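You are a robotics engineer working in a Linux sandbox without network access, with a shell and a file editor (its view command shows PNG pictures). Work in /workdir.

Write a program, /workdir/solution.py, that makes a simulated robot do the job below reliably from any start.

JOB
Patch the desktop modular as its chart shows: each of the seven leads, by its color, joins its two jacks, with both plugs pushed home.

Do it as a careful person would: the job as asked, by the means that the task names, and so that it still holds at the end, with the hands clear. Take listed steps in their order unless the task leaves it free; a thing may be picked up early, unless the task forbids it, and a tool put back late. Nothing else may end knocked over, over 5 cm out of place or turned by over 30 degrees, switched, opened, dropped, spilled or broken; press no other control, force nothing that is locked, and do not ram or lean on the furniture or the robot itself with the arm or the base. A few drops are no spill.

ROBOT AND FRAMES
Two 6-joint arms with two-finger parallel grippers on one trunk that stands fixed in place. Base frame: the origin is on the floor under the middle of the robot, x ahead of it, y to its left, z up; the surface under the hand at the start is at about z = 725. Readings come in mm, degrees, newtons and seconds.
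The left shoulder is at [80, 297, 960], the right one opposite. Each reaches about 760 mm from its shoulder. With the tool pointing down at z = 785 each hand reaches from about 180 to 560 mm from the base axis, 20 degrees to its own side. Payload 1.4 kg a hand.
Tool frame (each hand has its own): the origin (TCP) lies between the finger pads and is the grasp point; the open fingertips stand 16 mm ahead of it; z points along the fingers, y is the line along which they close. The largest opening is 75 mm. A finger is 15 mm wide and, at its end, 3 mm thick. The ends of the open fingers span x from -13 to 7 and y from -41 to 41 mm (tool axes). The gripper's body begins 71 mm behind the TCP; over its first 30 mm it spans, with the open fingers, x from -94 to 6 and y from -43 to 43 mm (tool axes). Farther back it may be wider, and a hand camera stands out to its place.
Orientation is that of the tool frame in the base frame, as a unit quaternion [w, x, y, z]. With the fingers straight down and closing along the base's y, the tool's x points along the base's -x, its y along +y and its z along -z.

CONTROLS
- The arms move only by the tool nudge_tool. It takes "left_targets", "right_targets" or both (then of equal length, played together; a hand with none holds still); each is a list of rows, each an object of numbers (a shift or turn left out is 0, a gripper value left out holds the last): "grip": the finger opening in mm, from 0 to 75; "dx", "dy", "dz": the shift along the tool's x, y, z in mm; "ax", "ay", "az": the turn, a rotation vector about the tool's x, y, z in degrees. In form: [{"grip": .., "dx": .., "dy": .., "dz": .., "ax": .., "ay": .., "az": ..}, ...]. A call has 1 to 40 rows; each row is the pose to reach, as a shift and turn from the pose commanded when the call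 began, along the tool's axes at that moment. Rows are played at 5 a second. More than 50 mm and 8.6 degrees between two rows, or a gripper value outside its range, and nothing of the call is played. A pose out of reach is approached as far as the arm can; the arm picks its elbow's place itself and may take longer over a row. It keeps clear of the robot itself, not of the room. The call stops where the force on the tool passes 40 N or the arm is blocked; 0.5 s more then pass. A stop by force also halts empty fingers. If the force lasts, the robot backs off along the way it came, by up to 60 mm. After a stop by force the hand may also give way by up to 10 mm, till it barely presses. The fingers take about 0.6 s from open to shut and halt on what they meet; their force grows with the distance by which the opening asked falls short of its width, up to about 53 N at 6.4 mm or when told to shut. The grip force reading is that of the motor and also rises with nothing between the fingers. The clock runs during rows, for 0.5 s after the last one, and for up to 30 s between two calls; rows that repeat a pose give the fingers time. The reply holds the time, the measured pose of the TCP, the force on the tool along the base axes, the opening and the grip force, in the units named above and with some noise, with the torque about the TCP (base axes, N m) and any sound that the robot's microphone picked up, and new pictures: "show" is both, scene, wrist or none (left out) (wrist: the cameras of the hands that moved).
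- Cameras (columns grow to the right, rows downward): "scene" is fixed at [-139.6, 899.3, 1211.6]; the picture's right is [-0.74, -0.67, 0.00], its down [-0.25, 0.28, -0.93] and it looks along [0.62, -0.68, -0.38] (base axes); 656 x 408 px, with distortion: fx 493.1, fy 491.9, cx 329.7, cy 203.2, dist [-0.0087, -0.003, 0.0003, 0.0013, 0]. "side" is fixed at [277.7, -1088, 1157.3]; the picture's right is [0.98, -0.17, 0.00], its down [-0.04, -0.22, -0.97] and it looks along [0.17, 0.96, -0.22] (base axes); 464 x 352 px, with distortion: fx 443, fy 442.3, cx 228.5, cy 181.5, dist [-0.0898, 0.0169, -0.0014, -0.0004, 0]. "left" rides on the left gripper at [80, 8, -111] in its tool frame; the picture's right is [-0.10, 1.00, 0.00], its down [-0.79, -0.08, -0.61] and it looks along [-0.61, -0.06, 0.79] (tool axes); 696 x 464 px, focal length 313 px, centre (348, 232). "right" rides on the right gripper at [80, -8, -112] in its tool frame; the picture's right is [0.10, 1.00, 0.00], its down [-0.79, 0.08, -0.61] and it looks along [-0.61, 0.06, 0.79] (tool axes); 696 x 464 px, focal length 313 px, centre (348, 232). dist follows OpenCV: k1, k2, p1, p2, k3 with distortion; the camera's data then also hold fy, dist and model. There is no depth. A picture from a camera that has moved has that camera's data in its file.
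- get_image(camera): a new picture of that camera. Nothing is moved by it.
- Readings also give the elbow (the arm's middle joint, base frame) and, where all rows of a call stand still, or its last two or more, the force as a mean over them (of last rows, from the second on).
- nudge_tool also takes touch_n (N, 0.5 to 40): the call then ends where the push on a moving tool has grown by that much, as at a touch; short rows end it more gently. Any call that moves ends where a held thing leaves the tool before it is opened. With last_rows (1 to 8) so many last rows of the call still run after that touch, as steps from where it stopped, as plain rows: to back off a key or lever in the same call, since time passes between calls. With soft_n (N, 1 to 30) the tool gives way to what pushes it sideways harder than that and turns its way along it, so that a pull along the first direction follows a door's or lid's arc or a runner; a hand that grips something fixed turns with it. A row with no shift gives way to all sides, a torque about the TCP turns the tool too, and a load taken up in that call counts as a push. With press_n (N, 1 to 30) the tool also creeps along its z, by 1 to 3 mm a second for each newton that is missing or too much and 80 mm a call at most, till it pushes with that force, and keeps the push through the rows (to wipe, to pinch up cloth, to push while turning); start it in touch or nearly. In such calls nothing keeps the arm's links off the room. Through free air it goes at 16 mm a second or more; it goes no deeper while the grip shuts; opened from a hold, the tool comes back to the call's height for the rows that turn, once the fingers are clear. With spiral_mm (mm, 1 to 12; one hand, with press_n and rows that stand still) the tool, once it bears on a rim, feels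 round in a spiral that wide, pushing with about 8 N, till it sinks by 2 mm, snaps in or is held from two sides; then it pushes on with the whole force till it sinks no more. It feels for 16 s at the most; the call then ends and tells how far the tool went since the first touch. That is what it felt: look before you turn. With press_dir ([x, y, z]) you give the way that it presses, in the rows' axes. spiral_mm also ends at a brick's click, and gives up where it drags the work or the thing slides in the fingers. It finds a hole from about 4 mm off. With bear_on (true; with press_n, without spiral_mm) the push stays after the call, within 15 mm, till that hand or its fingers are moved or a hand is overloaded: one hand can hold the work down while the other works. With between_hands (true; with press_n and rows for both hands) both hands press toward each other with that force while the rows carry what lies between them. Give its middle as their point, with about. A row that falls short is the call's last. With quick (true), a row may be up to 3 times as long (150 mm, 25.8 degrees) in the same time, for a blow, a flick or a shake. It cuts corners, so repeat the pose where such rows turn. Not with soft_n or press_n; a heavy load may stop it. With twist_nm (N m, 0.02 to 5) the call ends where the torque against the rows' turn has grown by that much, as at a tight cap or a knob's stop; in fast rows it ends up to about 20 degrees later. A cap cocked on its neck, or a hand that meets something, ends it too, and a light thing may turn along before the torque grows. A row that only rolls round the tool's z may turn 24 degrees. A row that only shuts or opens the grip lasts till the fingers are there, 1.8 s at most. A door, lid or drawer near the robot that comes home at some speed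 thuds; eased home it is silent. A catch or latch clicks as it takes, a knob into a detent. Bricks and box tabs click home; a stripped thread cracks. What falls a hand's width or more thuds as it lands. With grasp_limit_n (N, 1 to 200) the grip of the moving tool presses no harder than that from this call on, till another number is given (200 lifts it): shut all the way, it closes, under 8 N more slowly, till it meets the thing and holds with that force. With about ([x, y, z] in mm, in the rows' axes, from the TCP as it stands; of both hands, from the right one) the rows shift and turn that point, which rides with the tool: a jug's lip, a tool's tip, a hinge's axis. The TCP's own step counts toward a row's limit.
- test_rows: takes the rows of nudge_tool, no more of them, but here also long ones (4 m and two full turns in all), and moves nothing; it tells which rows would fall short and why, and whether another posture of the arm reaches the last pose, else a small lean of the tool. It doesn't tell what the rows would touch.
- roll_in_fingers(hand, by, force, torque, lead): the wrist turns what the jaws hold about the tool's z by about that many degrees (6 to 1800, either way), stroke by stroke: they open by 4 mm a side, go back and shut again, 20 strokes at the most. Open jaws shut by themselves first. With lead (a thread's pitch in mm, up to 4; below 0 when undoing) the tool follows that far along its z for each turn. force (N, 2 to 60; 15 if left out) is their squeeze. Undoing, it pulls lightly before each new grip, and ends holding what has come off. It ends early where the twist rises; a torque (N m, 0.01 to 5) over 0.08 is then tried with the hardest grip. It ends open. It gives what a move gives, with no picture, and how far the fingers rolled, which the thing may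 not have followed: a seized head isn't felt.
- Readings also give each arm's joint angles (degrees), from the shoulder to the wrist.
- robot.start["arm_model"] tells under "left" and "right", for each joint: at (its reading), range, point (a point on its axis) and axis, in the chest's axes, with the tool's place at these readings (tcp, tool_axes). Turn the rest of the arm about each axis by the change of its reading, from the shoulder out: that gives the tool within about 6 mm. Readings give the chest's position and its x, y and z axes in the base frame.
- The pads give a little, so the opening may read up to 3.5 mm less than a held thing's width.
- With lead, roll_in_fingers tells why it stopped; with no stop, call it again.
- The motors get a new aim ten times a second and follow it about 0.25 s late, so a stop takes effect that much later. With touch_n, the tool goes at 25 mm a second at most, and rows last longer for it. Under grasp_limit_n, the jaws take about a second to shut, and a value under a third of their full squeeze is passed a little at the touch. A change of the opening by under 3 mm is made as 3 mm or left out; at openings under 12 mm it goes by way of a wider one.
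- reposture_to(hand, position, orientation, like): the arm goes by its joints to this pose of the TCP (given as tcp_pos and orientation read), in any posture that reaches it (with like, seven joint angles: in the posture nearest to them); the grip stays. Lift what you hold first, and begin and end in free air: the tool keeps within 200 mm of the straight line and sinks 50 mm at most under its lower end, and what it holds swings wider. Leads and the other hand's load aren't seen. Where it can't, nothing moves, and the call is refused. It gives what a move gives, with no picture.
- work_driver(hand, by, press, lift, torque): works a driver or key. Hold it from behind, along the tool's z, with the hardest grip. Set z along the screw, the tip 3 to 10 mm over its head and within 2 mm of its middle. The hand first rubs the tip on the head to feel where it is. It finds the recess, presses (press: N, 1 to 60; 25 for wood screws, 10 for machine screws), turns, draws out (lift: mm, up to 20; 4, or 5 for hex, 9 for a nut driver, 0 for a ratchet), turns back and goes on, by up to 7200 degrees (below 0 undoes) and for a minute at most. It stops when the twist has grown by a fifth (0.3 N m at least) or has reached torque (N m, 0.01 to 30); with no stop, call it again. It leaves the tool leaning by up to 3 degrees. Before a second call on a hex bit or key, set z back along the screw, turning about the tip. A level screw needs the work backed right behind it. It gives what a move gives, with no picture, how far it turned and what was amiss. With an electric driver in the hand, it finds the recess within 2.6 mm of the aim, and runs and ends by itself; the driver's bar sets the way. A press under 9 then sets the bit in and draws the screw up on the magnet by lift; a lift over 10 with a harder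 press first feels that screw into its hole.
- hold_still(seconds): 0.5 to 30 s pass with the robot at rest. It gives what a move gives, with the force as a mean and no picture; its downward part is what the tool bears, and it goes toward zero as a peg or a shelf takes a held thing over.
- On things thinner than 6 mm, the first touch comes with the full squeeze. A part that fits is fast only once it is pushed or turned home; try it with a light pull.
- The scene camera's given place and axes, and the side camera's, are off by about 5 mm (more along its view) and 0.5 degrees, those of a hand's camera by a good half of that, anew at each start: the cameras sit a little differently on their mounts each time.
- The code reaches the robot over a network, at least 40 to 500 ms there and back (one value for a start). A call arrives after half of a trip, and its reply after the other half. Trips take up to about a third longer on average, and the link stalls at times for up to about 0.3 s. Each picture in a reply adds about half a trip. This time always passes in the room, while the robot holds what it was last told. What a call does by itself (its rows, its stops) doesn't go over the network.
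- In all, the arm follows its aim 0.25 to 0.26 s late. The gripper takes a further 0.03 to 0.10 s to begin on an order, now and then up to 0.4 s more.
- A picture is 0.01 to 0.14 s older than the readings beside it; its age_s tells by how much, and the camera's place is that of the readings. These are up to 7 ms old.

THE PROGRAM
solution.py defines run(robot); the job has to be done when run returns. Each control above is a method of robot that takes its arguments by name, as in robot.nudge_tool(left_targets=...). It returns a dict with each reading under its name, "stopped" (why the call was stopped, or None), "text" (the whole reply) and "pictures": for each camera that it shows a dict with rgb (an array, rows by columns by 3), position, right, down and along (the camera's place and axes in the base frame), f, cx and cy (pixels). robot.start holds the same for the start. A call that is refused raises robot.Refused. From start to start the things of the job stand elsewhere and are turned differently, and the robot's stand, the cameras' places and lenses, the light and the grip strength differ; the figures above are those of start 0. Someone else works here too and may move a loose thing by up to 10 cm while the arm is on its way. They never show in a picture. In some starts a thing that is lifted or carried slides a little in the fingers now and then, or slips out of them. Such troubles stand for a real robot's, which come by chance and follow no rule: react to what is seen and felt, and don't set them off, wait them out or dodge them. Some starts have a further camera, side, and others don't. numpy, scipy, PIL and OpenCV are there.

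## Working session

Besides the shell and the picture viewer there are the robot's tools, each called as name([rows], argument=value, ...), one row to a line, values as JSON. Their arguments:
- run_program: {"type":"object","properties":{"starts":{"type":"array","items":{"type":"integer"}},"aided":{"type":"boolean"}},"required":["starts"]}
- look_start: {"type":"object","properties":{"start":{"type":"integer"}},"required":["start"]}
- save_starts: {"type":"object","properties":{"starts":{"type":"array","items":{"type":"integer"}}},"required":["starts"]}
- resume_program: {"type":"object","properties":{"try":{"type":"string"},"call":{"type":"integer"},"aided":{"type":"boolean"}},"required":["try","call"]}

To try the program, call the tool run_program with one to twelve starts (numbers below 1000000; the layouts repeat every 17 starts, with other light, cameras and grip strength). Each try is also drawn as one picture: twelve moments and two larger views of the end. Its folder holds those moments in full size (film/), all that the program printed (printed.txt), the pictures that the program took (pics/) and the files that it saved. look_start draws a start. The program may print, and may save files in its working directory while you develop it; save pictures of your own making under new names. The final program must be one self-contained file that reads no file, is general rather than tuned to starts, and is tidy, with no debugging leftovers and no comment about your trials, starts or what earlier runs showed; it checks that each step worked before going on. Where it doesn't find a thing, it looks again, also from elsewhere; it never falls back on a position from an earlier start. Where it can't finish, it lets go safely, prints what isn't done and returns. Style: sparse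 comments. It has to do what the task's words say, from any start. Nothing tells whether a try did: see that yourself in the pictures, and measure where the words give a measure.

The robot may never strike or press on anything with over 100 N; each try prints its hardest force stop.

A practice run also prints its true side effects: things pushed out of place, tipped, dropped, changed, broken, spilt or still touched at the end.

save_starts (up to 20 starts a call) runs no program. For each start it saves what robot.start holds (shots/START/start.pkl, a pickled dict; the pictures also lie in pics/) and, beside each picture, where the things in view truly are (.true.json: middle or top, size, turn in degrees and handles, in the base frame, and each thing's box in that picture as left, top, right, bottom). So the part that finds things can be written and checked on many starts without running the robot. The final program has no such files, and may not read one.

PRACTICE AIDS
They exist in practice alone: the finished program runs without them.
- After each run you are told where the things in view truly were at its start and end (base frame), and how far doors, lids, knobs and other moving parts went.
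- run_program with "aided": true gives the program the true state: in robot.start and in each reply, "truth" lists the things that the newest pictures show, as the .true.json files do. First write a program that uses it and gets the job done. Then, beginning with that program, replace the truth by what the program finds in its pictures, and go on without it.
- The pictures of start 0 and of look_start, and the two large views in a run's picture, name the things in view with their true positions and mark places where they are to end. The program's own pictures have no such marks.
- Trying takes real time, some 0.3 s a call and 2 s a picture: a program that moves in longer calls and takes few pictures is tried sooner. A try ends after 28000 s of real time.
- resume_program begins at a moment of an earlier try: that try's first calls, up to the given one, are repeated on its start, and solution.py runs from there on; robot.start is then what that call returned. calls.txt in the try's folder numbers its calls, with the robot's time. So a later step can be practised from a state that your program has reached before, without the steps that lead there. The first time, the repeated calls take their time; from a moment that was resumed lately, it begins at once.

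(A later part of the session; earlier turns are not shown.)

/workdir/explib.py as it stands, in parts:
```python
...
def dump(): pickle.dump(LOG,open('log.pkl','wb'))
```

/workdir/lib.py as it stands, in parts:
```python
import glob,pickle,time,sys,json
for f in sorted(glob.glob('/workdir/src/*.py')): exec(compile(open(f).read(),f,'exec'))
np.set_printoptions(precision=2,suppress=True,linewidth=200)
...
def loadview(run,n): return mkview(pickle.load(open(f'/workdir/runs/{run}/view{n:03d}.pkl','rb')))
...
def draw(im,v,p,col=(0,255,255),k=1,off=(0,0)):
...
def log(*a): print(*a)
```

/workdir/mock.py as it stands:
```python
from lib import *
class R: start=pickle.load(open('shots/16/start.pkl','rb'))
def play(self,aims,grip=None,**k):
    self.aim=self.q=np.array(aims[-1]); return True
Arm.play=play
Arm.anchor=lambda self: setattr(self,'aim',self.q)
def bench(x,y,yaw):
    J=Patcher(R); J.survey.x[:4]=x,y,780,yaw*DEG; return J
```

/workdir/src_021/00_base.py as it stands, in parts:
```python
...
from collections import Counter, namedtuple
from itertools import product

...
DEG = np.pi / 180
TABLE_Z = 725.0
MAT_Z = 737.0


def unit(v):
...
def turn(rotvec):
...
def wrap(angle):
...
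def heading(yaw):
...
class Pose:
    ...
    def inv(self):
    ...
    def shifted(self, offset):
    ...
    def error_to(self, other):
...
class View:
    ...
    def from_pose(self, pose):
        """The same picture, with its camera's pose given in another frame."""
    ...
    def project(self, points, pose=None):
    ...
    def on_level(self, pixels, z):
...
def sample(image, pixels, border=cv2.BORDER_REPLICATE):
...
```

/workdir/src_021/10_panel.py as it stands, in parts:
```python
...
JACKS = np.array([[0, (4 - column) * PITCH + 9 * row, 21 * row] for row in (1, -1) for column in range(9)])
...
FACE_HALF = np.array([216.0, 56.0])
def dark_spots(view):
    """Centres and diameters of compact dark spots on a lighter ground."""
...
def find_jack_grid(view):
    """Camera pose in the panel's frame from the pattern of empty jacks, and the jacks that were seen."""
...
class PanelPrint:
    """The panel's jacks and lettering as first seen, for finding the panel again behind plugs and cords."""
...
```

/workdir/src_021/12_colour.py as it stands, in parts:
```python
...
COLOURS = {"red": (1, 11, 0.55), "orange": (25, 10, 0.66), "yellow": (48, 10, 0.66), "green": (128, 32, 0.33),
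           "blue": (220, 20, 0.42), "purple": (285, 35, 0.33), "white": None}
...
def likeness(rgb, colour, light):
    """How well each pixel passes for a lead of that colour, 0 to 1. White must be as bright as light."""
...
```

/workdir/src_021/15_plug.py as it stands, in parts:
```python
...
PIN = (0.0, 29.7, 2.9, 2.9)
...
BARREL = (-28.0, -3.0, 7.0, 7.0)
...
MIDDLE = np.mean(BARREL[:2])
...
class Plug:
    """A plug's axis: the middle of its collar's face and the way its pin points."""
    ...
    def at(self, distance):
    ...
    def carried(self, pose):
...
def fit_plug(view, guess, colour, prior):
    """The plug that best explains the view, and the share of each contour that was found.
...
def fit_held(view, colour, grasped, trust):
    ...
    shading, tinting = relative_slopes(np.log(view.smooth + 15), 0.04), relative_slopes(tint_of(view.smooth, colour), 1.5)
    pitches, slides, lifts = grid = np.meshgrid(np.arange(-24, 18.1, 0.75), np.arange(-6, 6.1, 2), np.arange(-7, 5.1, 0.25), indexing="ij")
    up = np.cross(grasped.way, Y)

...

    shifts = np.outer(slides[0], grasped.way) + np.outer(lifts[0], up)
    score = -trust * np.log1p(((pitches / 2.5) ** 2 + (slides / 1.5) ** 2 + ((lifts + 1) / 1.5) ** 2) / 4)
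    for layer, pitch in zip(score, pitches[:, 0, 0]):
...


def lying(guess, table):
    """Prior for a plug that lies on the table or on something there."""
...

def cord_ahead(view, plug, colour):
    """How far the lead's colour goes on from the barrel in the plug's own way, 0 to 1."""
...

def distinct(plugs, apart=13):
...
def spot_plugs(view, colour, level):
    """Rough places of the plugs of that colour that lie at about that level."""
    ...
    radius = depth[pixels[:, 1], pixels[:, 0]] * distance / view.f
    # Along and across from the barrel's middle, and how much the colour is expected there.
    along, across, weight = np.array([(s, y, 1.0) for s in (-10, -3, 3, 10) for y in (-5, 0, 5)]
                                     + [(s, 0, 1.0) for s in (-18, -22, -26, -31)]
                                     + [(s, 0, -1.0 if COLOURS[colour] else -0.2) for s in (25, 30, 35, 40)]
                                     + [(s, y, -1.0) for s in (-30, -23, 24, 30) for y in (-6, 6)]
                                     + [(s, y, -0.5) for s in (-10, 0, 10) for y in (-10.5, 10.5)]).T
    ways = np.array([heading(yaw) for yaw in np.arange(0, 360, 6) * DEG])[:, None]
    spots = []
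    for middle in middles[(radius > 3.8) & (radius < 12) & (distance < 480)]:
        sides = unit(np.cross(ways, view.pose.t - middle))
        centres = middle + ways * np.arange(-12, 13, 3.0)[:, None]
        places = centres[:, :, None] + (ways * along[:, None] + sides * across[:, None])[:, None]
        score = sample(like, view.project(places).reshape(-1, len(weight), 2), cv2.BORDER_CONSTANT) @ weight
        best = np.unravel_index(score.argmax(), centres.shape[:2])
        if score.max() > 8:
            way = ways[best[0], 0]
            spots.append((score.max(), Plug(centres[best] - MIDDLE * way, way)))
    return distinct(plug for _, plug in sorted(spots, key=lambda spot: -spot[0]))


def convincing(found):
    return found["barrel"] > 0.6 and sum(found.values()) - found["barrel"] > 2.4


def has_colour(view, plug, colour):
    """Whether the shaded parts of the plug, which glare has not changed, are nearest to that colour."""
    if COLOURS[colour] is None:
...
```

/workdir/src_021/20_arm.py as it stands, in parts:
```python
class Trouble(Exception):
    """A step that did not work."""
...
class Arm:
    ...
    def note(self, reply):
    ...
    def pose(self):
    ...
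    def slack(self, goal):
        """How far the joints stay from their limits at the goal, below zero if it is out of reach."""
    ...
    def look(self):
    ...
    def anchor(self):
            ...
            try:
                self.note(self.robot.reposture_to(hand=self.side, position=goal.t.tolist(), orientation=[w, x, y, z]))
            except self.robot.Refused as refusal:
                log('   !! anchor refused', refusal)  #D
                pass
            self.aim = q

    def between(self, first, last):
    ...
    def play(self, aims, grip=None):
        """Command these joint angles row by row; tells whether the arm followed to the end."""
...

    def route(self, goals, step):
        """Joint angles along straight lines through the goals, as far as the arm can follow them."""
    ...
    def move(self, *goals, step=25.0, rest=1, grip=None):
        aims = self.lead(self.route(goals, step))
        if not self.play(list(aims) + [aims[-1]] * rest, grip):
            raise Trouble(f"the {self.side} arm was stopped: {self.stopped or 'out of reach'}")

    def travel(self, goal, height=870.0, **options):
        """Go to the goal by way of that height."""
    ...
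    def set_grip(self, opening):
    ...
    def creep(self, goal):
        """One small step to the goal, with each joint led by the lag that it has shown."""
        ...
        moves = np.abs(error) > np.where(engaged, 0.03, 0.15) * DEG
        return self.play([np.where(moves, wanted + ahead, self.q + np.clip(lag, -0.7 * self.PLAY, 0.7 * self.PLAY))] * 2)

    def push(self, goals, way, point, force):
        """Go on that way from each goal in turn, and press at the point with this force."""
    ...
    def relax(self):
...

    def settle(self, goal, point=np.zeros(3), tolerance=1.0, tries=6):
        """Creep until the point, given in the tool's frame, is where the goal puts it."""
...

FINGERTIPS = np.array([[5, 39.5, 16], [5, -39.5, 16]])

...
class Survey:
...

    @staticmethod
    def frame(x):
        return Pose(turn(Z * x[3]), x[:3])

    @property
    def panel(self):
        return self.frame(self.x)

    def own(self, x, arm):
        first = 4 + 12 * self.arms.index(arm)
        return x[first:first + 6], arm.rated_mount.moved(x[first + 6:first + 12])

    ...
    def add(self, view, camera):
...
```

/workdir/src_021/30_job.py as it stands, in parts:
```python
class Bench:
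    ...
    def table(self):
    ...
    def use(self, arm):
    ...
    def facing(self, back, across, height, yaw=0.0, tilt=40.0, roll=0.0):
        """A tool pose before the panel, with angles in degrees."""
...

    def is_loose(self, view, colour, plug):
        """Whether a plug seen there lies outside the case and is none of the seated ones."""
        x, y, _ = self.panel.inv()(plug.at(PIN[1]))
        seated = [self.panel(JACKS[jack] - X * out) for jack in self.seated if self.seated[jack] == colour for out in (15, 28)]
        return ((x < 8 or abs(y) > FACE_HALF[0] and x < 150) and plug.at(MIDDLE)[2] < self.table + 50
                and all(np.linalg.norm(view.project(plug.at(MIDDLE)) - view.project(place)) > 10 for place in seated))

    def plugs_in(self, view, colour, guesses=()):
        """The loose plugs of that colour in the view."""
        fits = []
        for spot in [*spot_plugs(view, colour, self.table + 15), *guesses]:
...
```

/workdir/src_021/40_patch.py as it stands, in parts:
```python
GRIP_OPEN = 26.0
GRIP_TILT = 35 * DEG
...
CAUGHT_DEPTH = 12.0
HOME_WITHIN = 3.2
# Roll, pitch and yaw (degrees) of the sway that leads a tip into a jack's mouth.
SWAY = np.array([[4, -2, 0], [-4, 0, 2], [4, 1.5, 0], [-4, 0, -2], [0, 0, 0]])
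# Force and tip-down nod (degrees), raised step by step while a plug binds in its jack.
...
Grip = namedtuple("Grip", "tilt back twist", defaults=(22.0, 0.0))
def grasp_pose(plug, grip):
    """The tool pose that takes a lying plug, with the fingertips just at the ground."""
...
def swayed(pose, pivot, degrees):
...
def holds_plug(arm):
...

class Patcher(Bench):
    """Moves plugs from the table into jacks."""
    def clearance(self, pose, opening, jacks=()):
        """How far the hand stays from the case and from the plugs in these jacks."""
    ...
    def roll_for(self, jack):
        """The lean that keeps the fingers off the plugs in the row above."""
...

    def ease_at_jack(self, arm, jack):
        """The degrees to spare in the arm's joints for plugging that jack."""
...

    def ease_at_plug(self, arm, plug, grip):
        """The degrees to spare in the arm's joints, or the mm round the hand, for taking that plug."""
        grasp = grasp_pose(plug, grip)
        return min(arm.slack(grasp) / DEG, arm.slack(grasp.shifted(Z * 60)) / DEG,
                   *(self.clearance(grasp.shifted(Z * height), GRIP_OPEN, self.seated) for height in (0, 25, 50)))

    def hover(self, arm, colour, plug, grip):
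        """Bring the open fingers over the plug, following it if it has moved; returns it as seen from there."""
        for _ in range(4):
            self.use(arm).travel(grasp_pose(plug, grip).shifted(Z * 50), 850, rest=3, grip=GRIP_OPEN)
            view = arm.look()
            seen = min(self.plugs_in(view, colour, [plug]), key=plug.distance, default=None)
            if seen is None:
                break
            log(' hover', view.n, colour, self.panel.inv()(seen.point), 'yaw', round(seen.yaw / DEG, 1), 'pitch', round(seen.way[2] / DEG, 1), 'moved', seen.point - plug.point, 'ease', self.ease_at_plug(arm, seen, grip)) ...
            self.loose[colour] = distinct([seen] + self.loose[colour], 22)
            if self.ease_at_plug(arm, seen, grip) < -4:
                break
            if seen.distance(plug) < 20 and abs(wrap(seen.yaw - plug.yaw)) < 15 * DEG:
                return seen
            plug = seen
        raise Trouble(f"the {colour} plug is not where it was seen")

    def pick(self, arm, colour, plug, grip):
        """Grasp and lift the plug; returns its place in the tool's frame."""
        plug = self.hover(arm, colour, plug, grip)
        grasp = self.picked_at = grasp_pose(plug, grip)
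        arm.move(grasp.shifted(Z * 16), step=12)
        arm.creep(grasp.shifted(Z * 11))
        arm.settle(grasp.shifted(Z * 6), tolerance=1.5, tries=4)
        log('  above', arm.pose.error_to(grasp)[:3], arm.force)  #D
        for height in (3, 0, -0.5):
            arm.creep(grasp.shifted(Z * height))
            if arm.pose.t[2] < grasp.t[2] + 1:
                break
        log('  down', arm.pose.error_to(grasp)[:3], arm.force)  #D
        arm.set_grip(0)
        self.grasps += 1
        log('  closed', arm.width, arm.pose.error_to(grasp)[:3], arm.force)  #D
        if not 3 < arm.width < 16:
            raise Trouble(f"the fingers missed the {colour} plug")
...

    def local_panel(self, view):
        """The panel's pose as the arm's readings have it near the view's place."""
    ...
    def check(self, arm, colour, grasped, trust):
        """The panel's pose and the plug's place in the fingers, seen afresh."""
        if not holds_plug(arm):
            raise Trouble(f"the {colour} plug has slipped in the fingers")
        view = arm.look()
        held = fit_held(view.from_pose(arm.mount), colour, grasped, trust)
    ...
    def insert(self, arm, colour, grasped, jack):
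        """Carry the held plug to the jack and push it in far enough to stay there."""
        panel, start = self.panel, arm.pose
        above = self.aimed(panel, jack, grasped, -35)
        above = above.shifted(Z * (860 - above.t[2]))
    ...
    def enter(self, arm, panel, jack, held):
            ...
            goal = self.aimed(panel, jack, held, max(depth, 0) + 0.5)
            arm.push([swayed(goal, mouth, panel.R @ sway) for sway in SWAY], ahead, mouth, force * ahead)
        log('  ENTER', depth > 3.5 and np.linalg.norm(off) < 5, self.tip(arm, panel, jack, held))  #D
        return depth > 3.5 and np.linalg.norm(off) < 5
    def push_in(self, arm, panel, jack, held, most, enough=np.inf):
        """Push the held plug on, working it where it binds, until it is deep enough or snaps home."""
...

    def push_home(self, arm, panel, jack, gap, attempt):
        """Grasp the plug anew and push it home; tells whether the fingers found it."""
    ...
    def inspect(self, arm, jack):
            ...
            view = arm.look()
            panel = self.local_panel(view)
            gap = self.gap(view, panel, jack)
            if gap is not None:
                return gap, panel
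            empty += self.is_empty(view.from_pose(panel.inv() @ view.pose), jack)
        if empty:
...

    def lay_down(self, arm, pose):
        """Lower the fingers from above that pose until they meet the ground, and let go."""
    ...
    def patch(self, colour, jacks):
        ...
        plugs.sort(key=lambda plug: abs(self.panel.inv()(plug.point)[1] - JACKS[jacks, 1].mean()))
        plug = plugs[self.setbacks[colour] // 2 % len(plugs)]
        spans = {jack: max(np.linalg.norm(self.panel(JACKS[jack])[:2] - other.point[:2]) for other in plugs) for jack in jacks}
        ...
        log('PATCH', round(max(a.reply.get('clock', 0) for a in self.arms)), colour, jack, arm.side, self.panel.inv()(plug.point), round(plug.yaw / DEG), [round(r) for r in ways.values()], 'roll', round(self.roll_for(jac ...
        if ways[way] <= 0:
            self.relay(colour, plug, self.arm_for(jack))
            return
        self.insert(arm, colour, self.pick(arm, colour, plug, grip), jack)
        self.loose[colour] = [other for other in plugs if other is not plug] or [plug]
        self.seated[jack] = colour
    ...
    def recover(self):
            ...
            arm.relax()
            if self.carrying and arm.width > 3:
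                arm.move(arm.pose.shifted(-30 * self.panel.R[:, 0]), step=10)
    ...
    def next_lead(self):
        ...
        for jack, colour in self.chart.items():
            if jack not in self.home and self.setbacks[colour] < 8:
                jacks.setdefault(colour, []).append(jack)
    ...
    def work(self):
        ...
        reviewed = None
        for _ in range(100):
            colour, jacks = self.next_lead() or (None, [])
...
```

View /workdir/v/a.png

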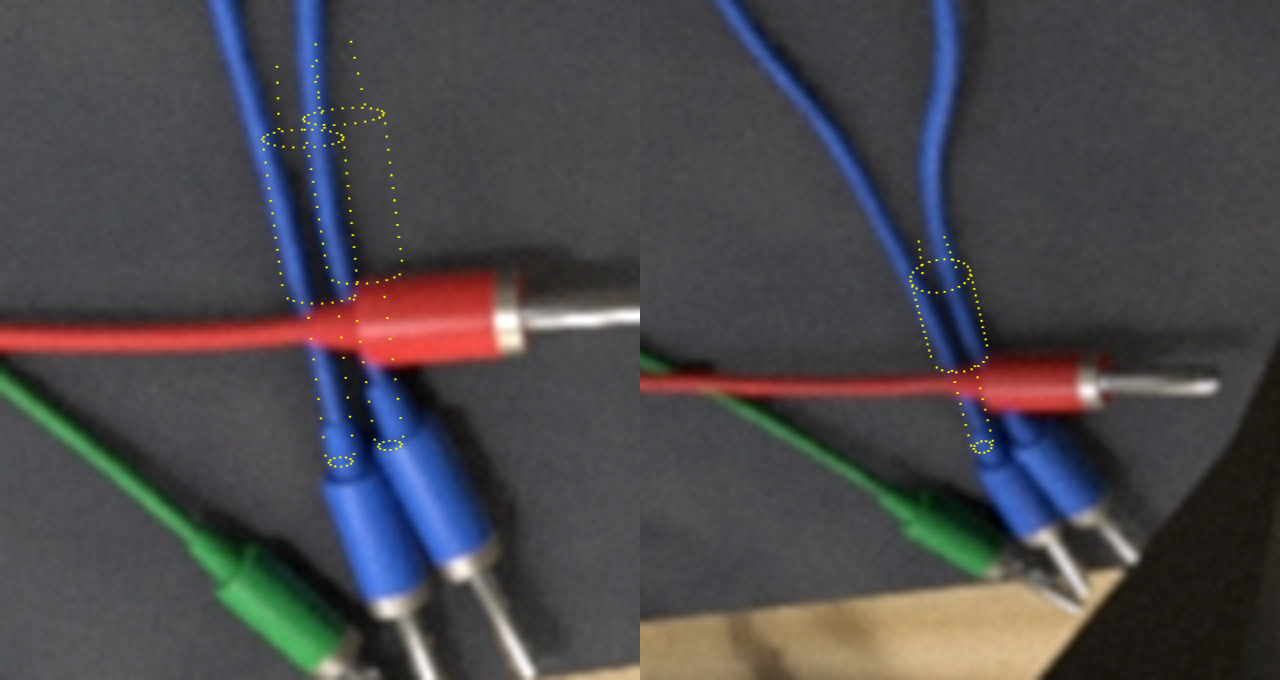

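```bash
cd /workdir; cat t17.py; cp -r src src_022
```

```text
# regression of plugs_in on logged views
from mock import *
import re,sys
def Q(q): return ' '.join(f'{k[0]}{x:.1f}' for k,x in q.items())
import builtins; G=Patcher.plugs_in.__globals__; G['Q']=Q; G['log']=(print if '-v' in sys.argv else lambda *a:0)
def vec(l): return [np.array(x.split(),float) for x in re.findall(r'\[([-0-9. e+]+)\]',l)]
def benchfor(run):
    c=[l for l in open(f'runs/{run}/log.txt') if l.startswith('calibrated')][-1]
    J=bench(0,0,float(c.split(']')[1].split()[0])); J.survey.x[:3]=vec(c)[0]; return J
if __name__=='__main__':
  for spec in sys.argv[1:]:
    if spec[0]=='-': continue
    run,ns,c=spec.split(':'); run=run.replace('_','_start'); J=benchfor(run)
    for n in ns.split(','):
        v=loadview(run,int(n)); v.n=n
        print(run,n,c,[(J.panel.inv()(p.point).round().tolist(),round(p.yaw/DEG),round(p.way[2]/DEG)) for p in J.plugs_in(v,c)])
```

```bash
cd /workdir; python3 - <<'E'
import re
p='src/15_plug.py'; s=open(p).read()
a=s.index("    # Along and across from the barrel's middle"); b=s.index("def convincing")
s=s[:a]+'''    # Along and across from the barrel's middle, and how much the colour is expected there.
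    along, across, weight = np.array([(s, y, 1.0) for s in (-10, -3, 3, 10) for y in (-5, 0, 5)]
                                     + [(s, 0, 1.0) for s in (-18, -22, -26, -31)]
                                     + [(s, 0, -1.0 if COLOURS[colour] else -0.2) for s in (25, 30, 35, 40)]
                                     + [(s, y, -1.0) for s in (-30, -23, 24, 30) for y in (-6, 6)]
                                     + [(s, y, -0.5) for s in (-10, 0, 10) for y in (-10.5, 10.5)]).T
    # The lead's other plug may lie close along one side.
    weights = [weight] + [np.where((side * across > 5.5) & (along < 20), 0.2 * weight, weight) for side in (1, -1)]
    ways = np.array([heading(yaw) for yaw in np.arange(0, 360, 6) * DEG])[:, None]
    spots = []
    for middle, size in zip(middles, radius):
        if not 3.8 < size < 17 or (middle - view.pose.t) @ view.pose.R[:, 2] > 480:
            continue
        sides = unit(np.cross(ways, view.pose.t - middle))
        for aside, weight in zip((0, 4 - size, size - 4), weights[:3 if size > 8.5 else 1]):
            centres = middle + ways * np.arange(-15, 16, 3.0)[:, None] + sides * aside
            places = centres[:, :, None] + (ways * along[:, None] + sides * across[:, None])[:, None]
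            score = sample(like, view.project(places).reshape(-1, len(weight), 2), cv2.BORDER_CONSTANT) @ weight
            best = np.unravel_index(score.argmax(), centres.shape[:2])
            if score.max() > 8:
                way = ways[best[0], 0]
                spots.append((score.max(), Plug(centres[best] - MIDDLE * way, way)))
    return distinct((plug for _, plug in sorted(spots, key=lambda spot: -spot[0])), 10)


'''+s[b:]
open(p,'w').write(s)
E
python3 t17.py -v 022_213:176,177,182,198:blue
cat > t34.py <<'E'
from ds import *
run='022_start213'
for n in (176,182):
    view=loadview(run,n); colour='blue'
    like = likeness(view.smooth, colour, 100)
    mask = cv2.morphologyEx((like > 0.5).astype(np.uint8), cv2.MORPH_CLOSE, np.ones((3, 3), np.uint8))
    depth = cv2.GaussianBlur(cv2.distanceTransform(mask, cv2.DIST_L2, 5), (0, 0), 1.0)
    pixels = np.argwhere((depth > 2.5) & (depth >= cv2.dilate(depth, np.ones((9, 9)))))[:, ::-1]
    middles = view.on_level(pixels, 740)
    distance = (middles - view.pose.t) @ view.pose.R[:, 2]
    print(np.c_[pixels,depth[pixels[:, 1], pixels[:, 0]] * distance / view.f,distance,middles])
E
python3 t34.py
```

```text
   cand 176 blue [-193.84  326.14  -38.18] 177 b0.6 c0.0 p0.4 f0.0 r0.3 t0.0 0.92 True
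022_start213 176 blue []
022_start213 177 blue []
   cand 182 blue [-161.84  316.35  -48.04] -9 b0.6 c0.0 p0.6 f0.0 r0.6 t0.8 0.17 True
022_start213 182 blue []
   cand 198 blue [-159.4   316.72  -48.06] -9 b0.6 c0.0 p0.6 f0.1 r0.6 t0.7 0.15 True
022_start213 198 blue []
[[ 281.      0.      2.78  203.88  317.45  445.95  740.  ]
 [ 281.      1.      2.79  204.24  317.96  445.79  740.  ]
 [ 260.      2.      2.35  204.71  316.29  432.04  740.  ]
 [ 281.      2.      2.79  204.6   318.47  445.63  740.  ]
 [ 281.      3.      2.8   204.97  318.98  445.46  740.  ]
 [ 281.      4.      2.8   205.33  319.5   445.3   740.  ]
 [ 265.     21.      2.3   211.84  326.82  431.75  740.  ]
 [ 282.     28.      2.44  214.51  332.53  441.91  740.  ]
 [ 268.     31.      2.38  215.8   332.71  431.84  740.  ]
 [ 269.     34.      2.39  217.01  334.53  431.93  740.  ]
 [ 284.     40.      2.5   219.41  339.67  441.14  740.  ]
 [ 282.     60.      6.4   228.12  351.69  435.93  740.  ]
 [ 286.     96.      2.71  245.61  376.86  431.34  740.  ]
 [ 304.    125.     14.53  261.66  402.05  439.31  740.  ]
 [  84.    423.     13.05  829.68 1109.6  -345.78  740.  ]
 [  36.    456.     16.33 1095.75 1427.13 -794.25  740.  ]]
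[[ 172.     48.      3.01  220.43  211.09  446.91  740.  ]
 [ 191.     54.      2.18  222.9   216.73  458.3   740.  ]
 [ 161.     55.      3.29  223.51  213.94  436.75  740.  ]
 [ 200.     61.      2.2   225.94  221.97  462.5   740.  ]
 [ 201.     61.      2.2   225.94  222.08  463.22  740.  ]
 [ 209.     69.      2.07  229.52  227.99  466.5   740.  ]
 [ 210.     71.      2.08  230.45  229.38  466.61  740.  ]
 [ 216.     78.      2.11  233.71  234.63  468.85  740.  ]
 [ 222.     88.      2.31  238.56  242.08  470.22  740.  ]
 [ 170.    105.      2.26  247.71  247.79  423.9   740.  ]
 [ 171.    107.      2.27  248.78  249.38  423.83  740.  ]
 [ 229.    107.      2.49  248.38  256.59  469.52  740.  ]
 [ 172.    109.      2.28  249.86  250.98  423.76  740.  ]
 [ 173.    111.      2.29  250.95  252.59  423.7   740.  ]
 [ 174.    113.      2.3   252.05  254.22  423.63  740.  ]
 [ 175.    115.      2.31  253.16  255.87  423.56  740.  ]
 [ 176.    117.      2.32  254.28  257.52  423.49  740.  ]
 [ 232.    120.      2.65  255.59  266.99  467.56  740.  ]
 [ 184.    130.      2.31  261.81  268.86  424.26  740.  ]
 [ 233.    133.      3.    263.24  277.75  463.81  740.  ]
 [ 233.    134.      3.01  263.85  278.6   463.45  740.  ]
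 [ 189.    136.      2.37  265.42  274.5   425.74  740.  ]
 [ 194.    142.      2.37  269.14  280.29  427.25  740.  ]
 [ 232.    144.      2.98  270.1   287.13  458.89  740.  ]
 [ 205.    156.      2.26  278.23  294.37  430.37  740.  ]
 [ 230.    160.      3.02  280.75  301.6   450.76  740.  ]
 [ 211.    165.      2.36  284.42  303.78  431.52  740.  ]
 [ 230.    171.      2.7   288.55  312.43  446.04  740.  ]
 [ 231.    178.      2.65  293.74  319.78  443.83  740.  ]
 [ 220.    183.      2.48  297.68  323.48  431.16  740.  ]
 [ 221.    184.      2.49  298.45  324.7   431.61  740.  ]
 [ 232.    197.      6.29  308.83  340.87  435.74  740.  ]
 [ 254.    240.     13.61  349.2   401.01  435.82  740.  ]
 [  88.    448.     12.69  977.69 1193.18 -407.31  740.  ]]
```

```bash
cd /workdir; sed -i 's/zip((0, 4 - size, size - 4), weights/zip((0, -size \/ 2, size \/ 2), weights/' src/15_plug.py
cat > t35.py <<'E'
from ds import *
run='022_start213'; ims=[]
for n in (176,182):
    v=loadview(run,n); ps=spot_plugs(v,'blue',740)
    c=v.project(np.array([402,439,740.])).astype(int); off=np.maximum(c-[80,90],0); k=4
    im=cv2.resize(bgr(v)[off[1]:off[1]+170,off[0]:off[0]+160],None,fx=k,fy=k,interpolation=cv2.INTER_CUBIC)
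    for p in ps:
        draw(im,v,p,(0,255,255),k,off); q,f=fit_plug(v,p,'blue',lying(p,725)); draw(im,v,q,(0,0,255),k,off); print(p.point,round(p.yaw/DEG),q.point,f)
    ims.append(im)
cv2.imwrite('v/a.png',np.hstack(ims))
E
python3 t35.py
```

```text
[424.17 434.58 741.88] 6 [426.25 430.81 732.02] {'barrel': np.float64(0.5), 'cone': np.float64(0.625), 'pin': np.float64(0.5), 'front': np.float64(0.8888888888888888), 'rear': np.float64(0.21428571428571427), 'tip': np.float64(0.8888888888888888)}
[418.7  449.95 737.86] 12 [419.56 448.58 732.87] {'barrel': np.float64(0.0), 'cone': np.float64(0.7), 'pin': np.float64(0.35714285714285715), 'front': np.float64(1.0), 'rear': np.float64(0.3), 'tip': np.float64(0.7142857142857143)}
[411.09 442.25 740.  ] 18 [409.23 443.45 744.59] {'barrel': np.float64(0.08333333333333333), 'cone': np.float64(0.3), 'pin': np.float64(0.42857142857142855), 'front': np.float64(0.0), 'rear': np.float64(0.4), 'tip': np.float64(0.14285714285714285)}
[363.58 432.07 740.  ] -18 [363.59 433.61 737.09] {'barrel': np.float64(0.5), 'cone': np.float64(0.5), 'pin': np.float64(0.6428571428571429), 'front': np.float64(0.5555555555555556), 'rear': np.float64(0.1), 'tip': np.float64(0.5714285714285714)}
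[419.51 429.94 743.42] 0 [423.84 428.91 736.62] {'barrel': np.float64(0.5), 'cone': np.float64(0.5), 'pin': np.float64(0.9285714285714286), 'front': np.float64(0.6666666666666666), 'rear': np.float64(0.42857142857142855), 'tip': np.float64(0.6666666666666666)}
[375.68 437.15 741.79] 162 [368.9  438.16 742.94] {'barrel': np.float64(0.5416666666666666), 'cone': np.float64(0.375), 'pin': np.float64(0.42857142857142855), 'front': np.float64(0.2222222222222222), 'rear': np.float64(0.35714285714285715), 'tip': np.float64(0.5714285714285714)}
[358.47 430.03 740.  ] -18 [365.76 426.64 732.02] {'barrel': np.float64(0.5416666666666666), 'cone': np.float64(0.0), 'pin': np.float64(0.6428571428571429), 'front': np.float64(0.1111111111111111), 'rear': np.float64(0.5714285714285714), 'tip': np.float64(0.6666666666666666)}
```

View /workdir/v/a.png

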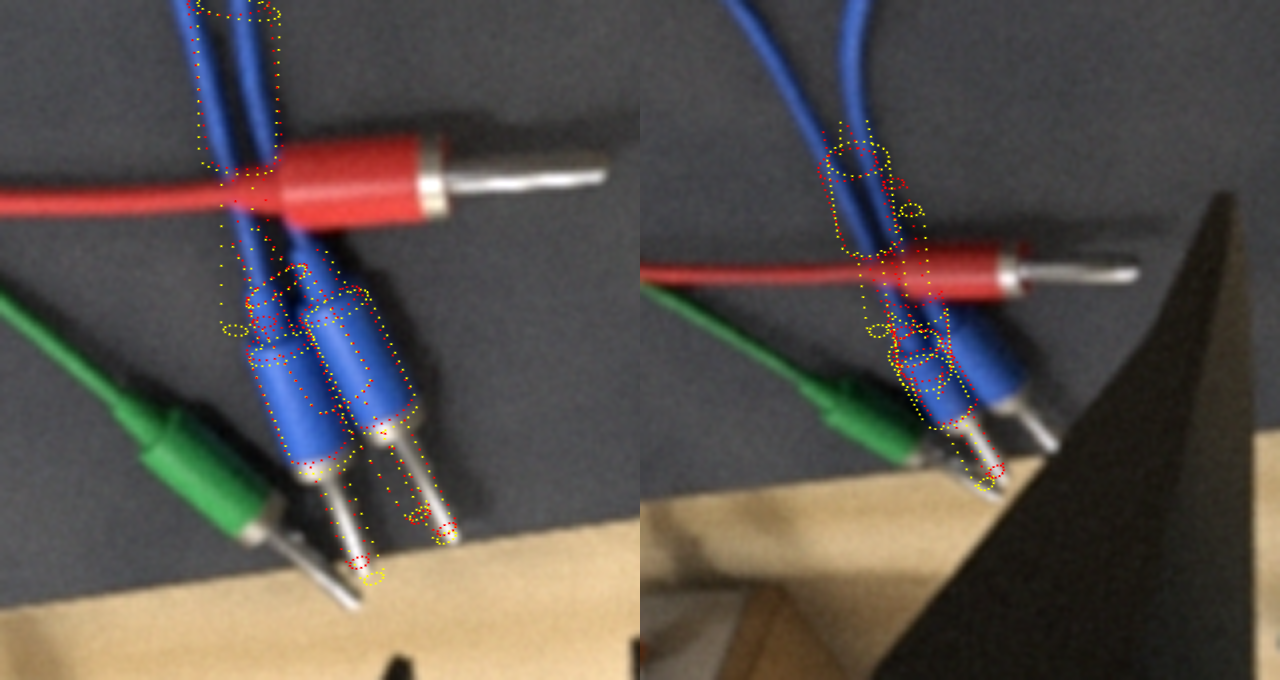

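```bash
cd /workdir; python3 - <<'E'
p='src/15_plug.py'; s=open(p).read()
s=s.replace('''return found["barrel"] > 0.6 and sum(found.values()) - found["barrel"] > 2.4''','''return found["barrel"] > 0.45 and sum(found.values()) > 3.3''')
open(p,'w').write(s)
E
sed -i "s#glob.glob('/workdir/src/\*.py')#glob.glob('/workdir/'+__import__('os').environ.get('SRC','src')+'/*.py')#" lib.py
cat > t36.py <<'E'
# detections on all look-down views of a run set -> pickle
from t17 import *
out={}; t=time.time()
for f in sorted(glob.glob('runs/022_*/log.txt'))+sorted(glob.glob('runs/021_*[68]/log.txt')):
    run=f.split('/')[-2]; J=benchfor(run); todo=sorted({(int(l.split()[1]),l.split()[2]) for l in open(f) if l.startswith('   cand')})
    for n,c in todo:
        v=loadview(run,n); v.n=n; out[run,n,c]=[np.r_[J.panel.inv()(p.point),p.yaw/DEG] for p in J.plugs_in(v,c)]
pickle.dump(out,open(sys.argv[1],'wb')); print(len(out),time.time()-t)
E
(SRC=src_022 python3 t36.py old.pkl &  python3 t36.py new.pkl; wait)
cat > t37.py <<'E'
import pickle,numpy as np
np.set_printoptions(precision=0,suppress=True)
a,b=pickle.load(open('old.pkl','rb')),pickle.load(open('new.pkl','rb')); n=0
def extra(A,B): return [p for p in A if not any(np.linalg.norm(p[:3]-q[:3])<15 and abs((p[3]-q[3]+180)%360-180)<20 for q in B)]
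for k in a:
    n+=len(a[k]); l,g=extra(a[k],b[k]),extra(b[k],a[k])
    if l or g: print(k[0][-3:],k[1],k[2],'lost',*l,'gained',*g)
print(n)
E
python3 t37.py
```

```text
568 75.44363236427307
568 79.48752236366272
212 53 green lost [-88. 300. -35.  55.] gained [-74. 320. -47.  55.]
213 47 red lost gained [ 76. 256. -39.   7.]
213 62 red lost gained [ 72. 253. -37.   5.]
213 134 yellow lost gained [-85. -84. -48.  30.]
213 135 yellow lost gained [-77. -79. -48.  31.]
213 149 yellow lost [-35.   4. -48.  12.] gained
213 176 blue lost gained [-98. 324. -48.   3.]
213 182 blue lost gained [-100.  322.  -43.    4.]
213 198 blue lost gained [-101.  323.  -41.    3.]
213 212 blue lost gained [-97. 322. -45.   4.]
213 226 blue lost gained [-97. 321. -45.   3.]
213 281 red lost [ 26. 227. -11.   1.] gained
213 293 red lost gained [ 61. 261. -45.  20.]
213 324 red lost gained [ 16. 251. -36.  21.]
213 325 red lost [ 35. 229. -17.   5.] gained
214 10 purple lost gained [ -57. -138.  -43.   -9.]
214 54 green lost gained [-87. 316. -43.  56.]
218 40 red lost [-83. 447. -35.  48.] gained
218 54 green lost [-91. 297. -36.  55.] gained
219 10 purple lost [ -64. -183.  -41.    3.] gained
206 54 green lost gained [-65. 325. -37.  64.]
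206 106 yellow lost [-131. -285.  -34.    2.] gained
208 103 yellow lost gained [ -92. -400.  -31.   -0.]
208 105 yellow lost gained [ -92. -399.  -30.    1.]
783
```

```bash
cd /workdir; grep -h 'left the tool' runs/022_start213/log.txt | cut -c1-300; python3 - <<'E'
def sub(p,*pairs):
    s=open(p).read()
    for a,b in zip(pairs[::2],pairs[1::2]):
        assert s.count(a)==1,(p,s.count(a),a); s=s.replace(a,b)
    open(p,'w').write(s)
open('ed.py','w').write('''def sub(p,*pairs):
    s=open(p).read()
    for a,b in zip(pairs[::2],pairs[1::2]):
        assert s.count(a)==1,(p,s.count(a),a); s=s.replace(a,b)
    open(p,'w').write(s)
def between(p,a,b,new):
    s=open(p).read(); i=s.index(a); j=s.index(b,i); open(p,'w').write(s[:i]+new+s[j:])
''')
from ed import *
sub('src/00_base.py','TABLE_Z = 725.0\nMAT_Z = 737.0\n','','from itertools import product','from contextlib import suppress\nfrom itertools import product')
sub('src/15_plug.py','''return found["barrel"] > 0.45 and sum(found.values()) > 3.3''','''return found["barrel"] > 0.45 and sum(found.values()) - found["barrel"] > 2.3 + 3 * max(0.6 - found["barrel"], 0)''',
'np.arange(-6, 6.1, 2), np.arange(-7, 5.1, 0.25)','np.arange(-12, 10.1, 2), np.arange(-7, 5.1, 0.25)',
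'(slides / 1.5) ** 2 + ((lifts + 1) / 1.5) ** 2','(slides * trust / 4.5) ** 2 + ((lifts + 0.5) / 1.5) ** 2',
'''def cord_ahead(''','''def hanging(mouth):
    """Prior for a plug that hangs by its tip in the jack with that mouth."""
    def prior(plug):
        gap = (mouth - plug.point) @ plug.way
        return np.r_[(gap - 25) / 3, (plug.at(gap) - mouth) / 1.2, plug.way[1:] / 0.4]
    return prior


def triangulated(eye, plug, other_eye, other):
    """The plug seen from the eye, at the distance and slope that its sight from the other eye gives."""
    normal, ray = np.cross(other.way, other_eye - other.point), plug.at(MIDDLE) - eye
    way = unit(np.cross(normal, np.cross(plug.way, ray)))
    way *= np.sign(way @ plug.way)
    return Plug(eye + ray * ((other.point - eye) @ normal) / (ray @ normal) - MIDDLE * way, way)


def cord_ahead(''')
sub('src/20_arm.py','''            try:
                self.note(self.robot.reposture_to(hand=self.side, position=goal.t.tolist(), orientation=[w, x, y, z]))
            except self.robot.Refused as refusal:
                log('   !! anchor refused', refusal)  #D
                pass
''','''            with suppress(self.robot.Refused):
                self.note(self.robot.reposture_to(hand=self.side, position=goal.t.tolist(), orientation=[w, x, y, z]))
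''',
'''    def route(self''','''    def follow(self, aims, grip=None):
        if not self.play(aims, grip):
            raise Trouble(f"the {self.side} arm was stopped: {self.stopped or 'out of reach'}")

    def route(self''',
'''        if not self.play(list(aims) + [aims[-1]] * rest, grip):
            raise Trouble(f"the {self.side} arm was stopped: {self.stopped or 'out of reach'}")
''','''        self.follow(list(aims) + [aims[-1]] * rest, grip)
''',
'        return self.play([np.where(moves,','        self.follow([np.where(moves,')
between('src/20_arm.py','    def settle(','FINGERTIPS =','''    def settle(self, goal, tolerance=1.0, tries=6):
        for _ in range(tries):
            error = self.pose.error_to(goal)
            if np.linalg.norm(error[:3]) < tolerance and np.linalg.norm(error[3:]) < 1.5 * DEG:
                break
            self.creep(goal)


''')
between('src/30_job.py','    def is_loose(','    def plugs_in','''    def is_loose(self, view, colour, plug):
        """Whether a plug seen there lies clear of the case and is none of the seated ones."""
        eye, tip = self.panel.inv()([view.pose.t, plug.at(PIN[1])])
        sight_line = eye + np.outer(np.linspace(0.5, 1, 60), tip - eye)
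        hidden = (sight_line[:, 0] > 8) & (np.abs(sight_line[:, 1:]) < FACE_HALF).all(axis=1)
        seated = [self.panel(JACKS[jack] - X * out) for jack in self.seated if self.seated[jack] == colour for out in (15, 28)]
        return (not hidden.any() and tip[0] < 150 and plug.at(MIDDLE)[2] < self.table + 50
                and all(np.linalg.norm(view.project(plug.at(MIDDLE)) - view.project(place)) > 10 for place in seated))

''')
P='src/40_patch.py'
between(P,'    @staticmethod\n    def tip(','    def ease_at_jack','''    @staticmethod
    def tip(arm, panel, jack, held):
        """The held plug's tip, measured from the jack's mouth."""
        require_plug(arm)
        return panel.inv()(arm.pose(held.at(PIN[1]))) - JACKS[jack]

    def ease(self, arm, pose):
        """The degrees to spare in the arm's joints at that pose, or the mm round the open hand."""
        return min(arm.slack(pose) / DEG, self.clearance(pose, GRIP_OPEN, self.seated))

''')
sub(P,'''class Patcher(Bench):''','''def require_plug(arm):
    if not holds_plug(arm):
        raise Trouble("the plug has slipped in the fingers")


class Patcher(Bench):''')
between(P,'    def ease_at_plug','    def local_panel','''    def ease_at_plug(self, arm, plug, grip):
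        return min(self.ease(arm, grasp_pose(plug, grip).shifted(Z * height)) for height in (0, 25, 55))

    def sight(self, arm, pose, colour, plug):
        """The camera's place at that pose, and the loose plug in its view that is nearest to the given one."""
        self.use(arm).travel(pose, 850, rest=3, grip=GRIP_OPEN)
        view = arm.look()
        seen = min(self.plugs_in(view, colour, [plug]), key=plug.distance, default=None)
        log(' sight', view.n, seen and self.panel.inv()(seen.point), seen and np.array([seen.yaw, seen.way[2]]) / DEG)  #D
        self.n = view.n  #D
        return view.pose.t, seen

    def hover(self, arm, colour, plug, grip):
        """Bring the open fingers over the plug, following it if it has moved; returns it as seen from two sides."""
        for attempt in range(4):
            grasp = grasp_pose(plug, grip)
            asides = [grasp.shifted(Z * 70 + (-1) ** attempt * side * grasp.R[:, 1]) for side in (60, -60, 40, -40)]
            aside = next((pose for pose in asides if self.ease(arm, pose) > 3), None)
            other_eye, other = self.sight(arm, aside, colour, plug) if aside else (None, None)
            eye, seen = self.sight(arm, grasp.shifted(Z * 50), colour, plug)
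            if seen is None and other is None:
                break
            crossed = seen and other and triangulated(eye, seen, other_eye, other)
            agreed = crossed and max(crossed.distance(seen), crossed.distance(other)) < 25 and abs(crossed.way[2]) < 0.45
            sure = seen and (agreed or aside is None or attempt > 0)
            seen = crossed if agreed else seen or other
            log(' hover', self.n, colour, self.panel.inv()(seen.point), 'yaw', round(seen.yaw / DEG, 1), 'pitch', round(seen.way[2] / DEG, 1), 'moved', seen.point - plug.point, 'ease', self.ease_at_plug(arm, seen, grip), bool(agreed), bool(sure))  #D
            self.loose[colour] = distinct([seen] + self.loose[colour], 22)
            if self.ease_at_plug(arm, seen, grip) < -4:
                break
            if sure and seen.distance(plug) < 20 and abs(wrap(seen.yaw - plug.yaw)) < 15 * DEG:
                return seen
            plug = seen
        raise Trouble(f"the {colour} plug is not where it was seen")

    @staticmethod
    def descend(arm, grasp):
        """Lower the open fingers to the grasp; tells whether nothing was in their way."""
        arm.move(grasp.shifted(Z * 18), step=12)
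        for height in (12, 9, 6, 6, 6, 3, 0, -1.5):
            error = arm.pose.error_to(grasp.shifted(Z * height))
            if error[2] < -0.5 or np.linalg.norm(error[:2]) > 1.2 and height >= 6:
                arm.creep(grasp.shifted(Z * height))
                log('  step', height, arm.pose.error_to(grasp)[:3], arm.force)  #D
                if arm.pose.t[2] > grasp.t[2] + height + 7:
                    break
        log('  down', arm.pose.error_to(grasp)[:3], arm.force)  #D
        return arm.pose.t[2] < grasp.t[2] + 3.5

    def pick(self, arm, colour, plug, grip):
        """Grasp and lift the plug; returns its place in the tool's frame."""
        for aside in (0, 5, -5):
            plug = self.hover(arm, colour, plug, grip)
            grasp = self.picked_at = grasp_pose(plug, grip)
            if self.descend(arm, grasp.shifted(aside * grasp.R[:, 1])):
                break
            arm.relax()
        else:
            raise Trouble(f"something lies in the way of the {colour} plug")
        arm.set_grip(0)
        self.grasps += 1
        log('  closed', arm.width, arm.pose.error_to(grasp)[:3], arm.force)  #D
        if not (holds_plug(arm) or grip.back > -BARREL[0] and 3 < arm.width < 16):
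            raise Trouble(f"the fingers missed the {colour} plug")
        self.carrying, held = True, plug.carried(arm.pose.inv())
        arm.move(arm.pose.shifted(Z * 30), step=10, rest=0)
        return Plug(held.point * [1, 0, 1], held.way * [1, 0, 1])

''')
sub(P,'''        if not holds_plug(arm):
            raise Trouble(f"the {colour} plug has slipped in the fingers")
        view = arm.look()''','''        require_plug(arm)
        view = arm.look()''',
'''            arm.push([swayed(goal, mouth, panel.R @ sway) for sway in SWAY], ahead, mouth, force * ahead)
''','''            if not arm.push([swayed(goal, mouth, panel.R @ sway) for sway in SWAY], ahead, mouth, force * ahead):
                return False
''',
'''        panel, start = self.panel, arm.pose
''','''        require_plug(arm)
        panel, start = self.panel, arm.pose
''')
between(P,'    def push_home','    def lay_down','''    def regrasp(self, arm, grasp, jack):
        up, ahead = self.panel.R @ turn(X * self.roll_for(jack))[:, 2], self.panel.R[:, 0]
        arm.move(grasp.shifted(70 * up - 30 * ahead), grasp.shifted(16 * up - 4 * ahead), step=14, grip=GRIP_OPEN)
        arm.settle(grasp)
        arm.set_grip(0)
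        self.grasps += 1
        log('  regrasp', arm.width, arm.pose.error_to(grasp)[:3], arm.force)  #D

    def push_home(self, arm, panel, jack, gap, attempt):
        """Grasp the plug anew and push it home; tells whether the fingers found it."""
        self.regrasp(arm, self.flat_grasp(panel, jack, gap, 2 * attempt), jack)
        found = holds_plug(arm)
        if found:
            self.push_in(arm, panel, jack, Plug(JACKS[jack] - X * gap, X).carried(arm.pose.inv() @ panel), 20)
        self.release(arm, jack)
        return found

    def pull_out(self, arm, panel, jack, plug):
        """Take a plug that hangs by its tip out of the jack, and lay it on the table."""
        colour, grip = self.seated[jack], Grip(GRIP_TILT)
        place = self.free_place(colour, plug.carried(panel), arm, grip, arm)
        self.picked_at, self.loose[colour] = grasp_pose(place, grip), [place] + self.loose[colour]
        grasp = self.flat_grasp(panel, jack, 0, -9).shifted(panel.R @ (plug.at(-20) - JACKS[jack] + 26 * X))
        self.use(arm).travel(grasp.shifted(Z * 80 - 30 * panel.R[:, 0]), 860)
        self.regrasp(arm, grasp, jack)
        self.carrying = True
        self.come_out(jack)

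    def plug_at(self, view, jack):
        """That jack's plug, or None if it is not made out. All is in the panel's frame."""
        mouth, colour = JACKS[jack], self.seated[jack]

        def merit(fit):
            return sum(fit[1][part] for part in ("barrel", "front", "rear", "cone"))

        def straight(gap):
            return fit_plug(view, Plug(mouth - X * gap, X), colour,
                            lambda plug: np.r_[(plug.point[0] + gap) / 10, (plug.at(10) - mouth)[1:] / 0.7, plug.way[1:] / 0.03])

        def drooping(aside, droop):
            way = unit(np.array([1, aside, droop]))
            return fit_plug(view, Plug(mouth - 25 * way, way), colour, hanging(mouth))

        plug, found = best = max(map(straight, (0, 6, 12, 18, 24)), key=merit)
        clear = found["barrel"] > 0.5 and merit(best) - found["barrel"] > 1.6
        log(' GAP', view.n, colour, jack, plug.point - mouth, Q(found), self.is_empty(view, jack))  #D
        if clear and -plug.point[0] < HANGING_GAP or jack in self.snapped:
            return plug if clear else None
        loose, found = max((drooping(*slopes) for slopes in product((-0.4, -0.2, 0, 0.2, 0.4), (0.15, 0.4))), key=merit)
        log(' HANG', view.n, colour, jack, loose.point - mouth, loose.way, Q(found))  #D
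        if convincing(found) and np.linalg.norm(loose.point - mouth) > HANGING_GAP:
            return loose
        return plug if clear else None

    @staticmethod
    def is_empty(view, jack):
        return any(np.linalg.norm(dark_spots(view)[:, :2] - view.project(JACKS[jack]), axis=1) < 2.5)

    def inspect(self, arm, jack):
        """That jack's plug in the panel's frame, or None if no view shows it, and the panel's pose there."""
        panel, empty = self.panel, 0
        for back, aside, height, yaw, tilt in ((65, 0, 870, 0, 22), (75, 45, 875, -15, 30), (75, -45, 875, 15, 30), (80, 0, 870, 0, 32)):
            goal = self.facing(back, JACKS[jack, 1] + aside, height, yaw, tilt)
            if arm.slack(goal) < 0:
                continue
            self.use(arm).travel(goal, 860, rest=3, grip=60)
            view = arm.look()
            panel = self.local_panel(view)
            view = view.from_pose(panel.inv() @ view.pose)
            plug = self.plug_at(view, jack)
            if plug:
                return plug, panel
            empty += self.is_empty(view, jack)
        if empty:
            self.come_out(jack)
        return None, panel

    def come_out(self, jack):
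        self.snapped.discard(jack)
        raise Trouble(f"the {self.seated.pop(jack)} plug has come out of its jack")

    def secure(self, arm, jack):
        """Push that jack's plug home, until it has been heard and is seen to be."""
        for attempt in range(5):
            plug, panel = self.inspect(arm, jack)
            gap = (JACKS[jack] - plug.point) @ plug.way if plug else 12
            if plug and gap > HOME_WITHIN:
                self.snapped.discard(jack)
            if jack in self.snapped or gap < HOME_WITHIN / 2 and attempt > 1:
                self.home.add(jack)
                return
            if gap > HANGING_GAP and plug.way[0] < np.cos(7 * DEG):
                self.pull_out(arm, panel, jack, plug)
            if attempt < 4 and not self.push_home(arm, panel, jack, gap, attempt) and not plug:
                self.come_out(jack)
        raise Trouble(f"a {self.seated[jack]} plug does not go home")

''')
sub(P,'''HOME_WITHIN = 3.2
''','''HOME_WITHIN = 3.2
HANGING_GAP = 21.0
''',
'''            panel = self.local_panel(view)
            for jack in gaps:
                gap = self.gap(view, panel, jack) if abs(JACKS[jack, 1] - across) < 100 else None
                gaps[jack] += [] if gap is None else [gap]
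''','''            view = view.from_pose(self.local_panel(view).inv() @ view.pose)
            for jack in gaps:
                plug = abs(JACKS[jack, 1] - across) < 100 and self.plug_at(view, jack)
                gaps[jack] += [-plug.point[0]] if plug else []
''',
'self.setbacks[colour] // 2 % len(plugs)','self.setbacks[colour] // 4 % len(plugs)',
'''        if ways[way] <= 0:
            self.relay(colour, plug, self.arm_for(jack))
            return
        self.insert(arm, colour, self.pick(arm, colour, plug, grip), jack)
''','''        if ways[way] <= 0 or self.setbacks[colour] % 4 == 2:
            self.relay(colour, plug, self.arm_for(jack))
            self.setbacks[colour] += self.setbacks[colour] % 4 == 2
            return
        held = self.pick(arm, colour, plug, grip)
        try:
            self.insert(arm, colour, held, jack)
        except Trouble:
            log('LOST', arm.width)  #D
            # A plug that has left the fingers may have stayed in the jack.
            if arm.width > 1:
                raise
''',
'self.setbacks[colour] < 8','self.setbacks[colour] < 12','for _ in range(100):','for _ in range(150):',
'if self.carrying and arm.width > 3:','if self.carrying and arm.width > 1:')
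E
grep -n 'TABLE_Z\|MAT_Z\|settle(' src/*.py
cat > t38.py <<'E'
from t17 import *
ims=[]
for spec in sys.argv[1:]:
    run,n,c,jack=spec.split(':'); run=run.replace('_','_start'); J=benchfor(run); jack=int(jack); G['log']=print
    v0=loadview(run,1); 
    for k in range(1,5):
        v0=loadview(run,k); cam,seen=find_jack_grid(v0)
        if seen.all(): break
    J.print=PanelPrint(v0,cam); v=loadview(run,int(n)); v.n=n; J.seated={jack:c}
    v=v.from_pose(J.local_panel(v).inv()@v.pose); p=J.plug_at(v,jack)
    cc=v.project(JACKS[jack]-30*X).astype(int); off=np.clip(cc-[60,70],0,[696-120,464-140]); k=3
    im=cv2.resize(bgr(v)[off[1]:off[1]+140,off[0]:off[0]+120],None,fx=k,fy=k,interpolation=cv2.INTER_CUBIC)
    if p: draw(im,v,p,(255,255,0),k,off); print('  =>',(JACKS[jack]-p.point)@p.way,np.degrees(np.arcsin(p.way[1:])))
    ims.append(im)
cv2.imwrite('v/a.png',np.hstack(ims))
E
python3 t38.py 022_213:139:yellow:13 022_213:140:yellow:13 022_213:36:red:0 022_213:176:red:0
```

```text
   !! 343.8 left [451.8 308.8 810.5] [-0.4 -0.8  3.2] ['stopped in row 7 (left hand): the held thing left the tool; the commanded pose is now the measured one']
src/20_arm.py:160:    def settle(self, goal, tolerance=1.0, tries=6):
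src/40_patch.py:271:        arm.settle(grasp)
  local True [ 0.44 -0.2  -0.16]
 GAP 139 yellow 13 [-25.56  -0.05  -0.13] b0.0 c0.0 p0.3 f0.1 r0.1 t0.7 False
 HANG 139 yellow 13 [-23.53  -5.34  -2.4 ] [0.97 0.2  0.09] b0.7 c0.6 p0.1 f1.0 r0.9 t0.7
  => 24.24694368115378 [11.69  5.25]
  local True [ 0.46  0.74 -0.99]
 GAP 140 yellow 13 [-29.18  -3.76   1.89] b0.8 c1.0 p0.2 f0.9 r0.9 t0.7 False
 HANG 140 yellow 13 [-27.13  -5.02   0.45] [ 0.99  0.15 -0.02] b0.9 c1.0 p0.1 f1.0 r0.9 t0.7
  => 27.576088408515403 [ 8.39 -1.06]
  local True [-6.89  2.   -3.16]
 GAP 36 red 0 [-22.93   1.13  -1.41] b1.0 c1.0 p0.3 f1.0 r0.6 t0.4 False
 HANG 36 red 0 [-24.43   2.04  -0.6 ] [ 0.99 -0.1   0.01] b1.0 c0.9 p0.3 f1.0 r0.7 t0.6
  => 24.512150149190507 [-5.83  0.81]
  local True [-5.28  1.02 -3.09]
 GAP 176 red 0 [-24.48   0.16  -0.45] b1.0 c1.0 p0.3 f1.0 r0.5 t0.6 False
 HANG 176 red 0 [-24.9    0.18  -0.15] [ 1.   -0.04 -0.  ] b1.0 c1.0 p0.2 f1.0 r0.6 t0.7
  => 24.89064036116922 [-2.18 -0.25]
```

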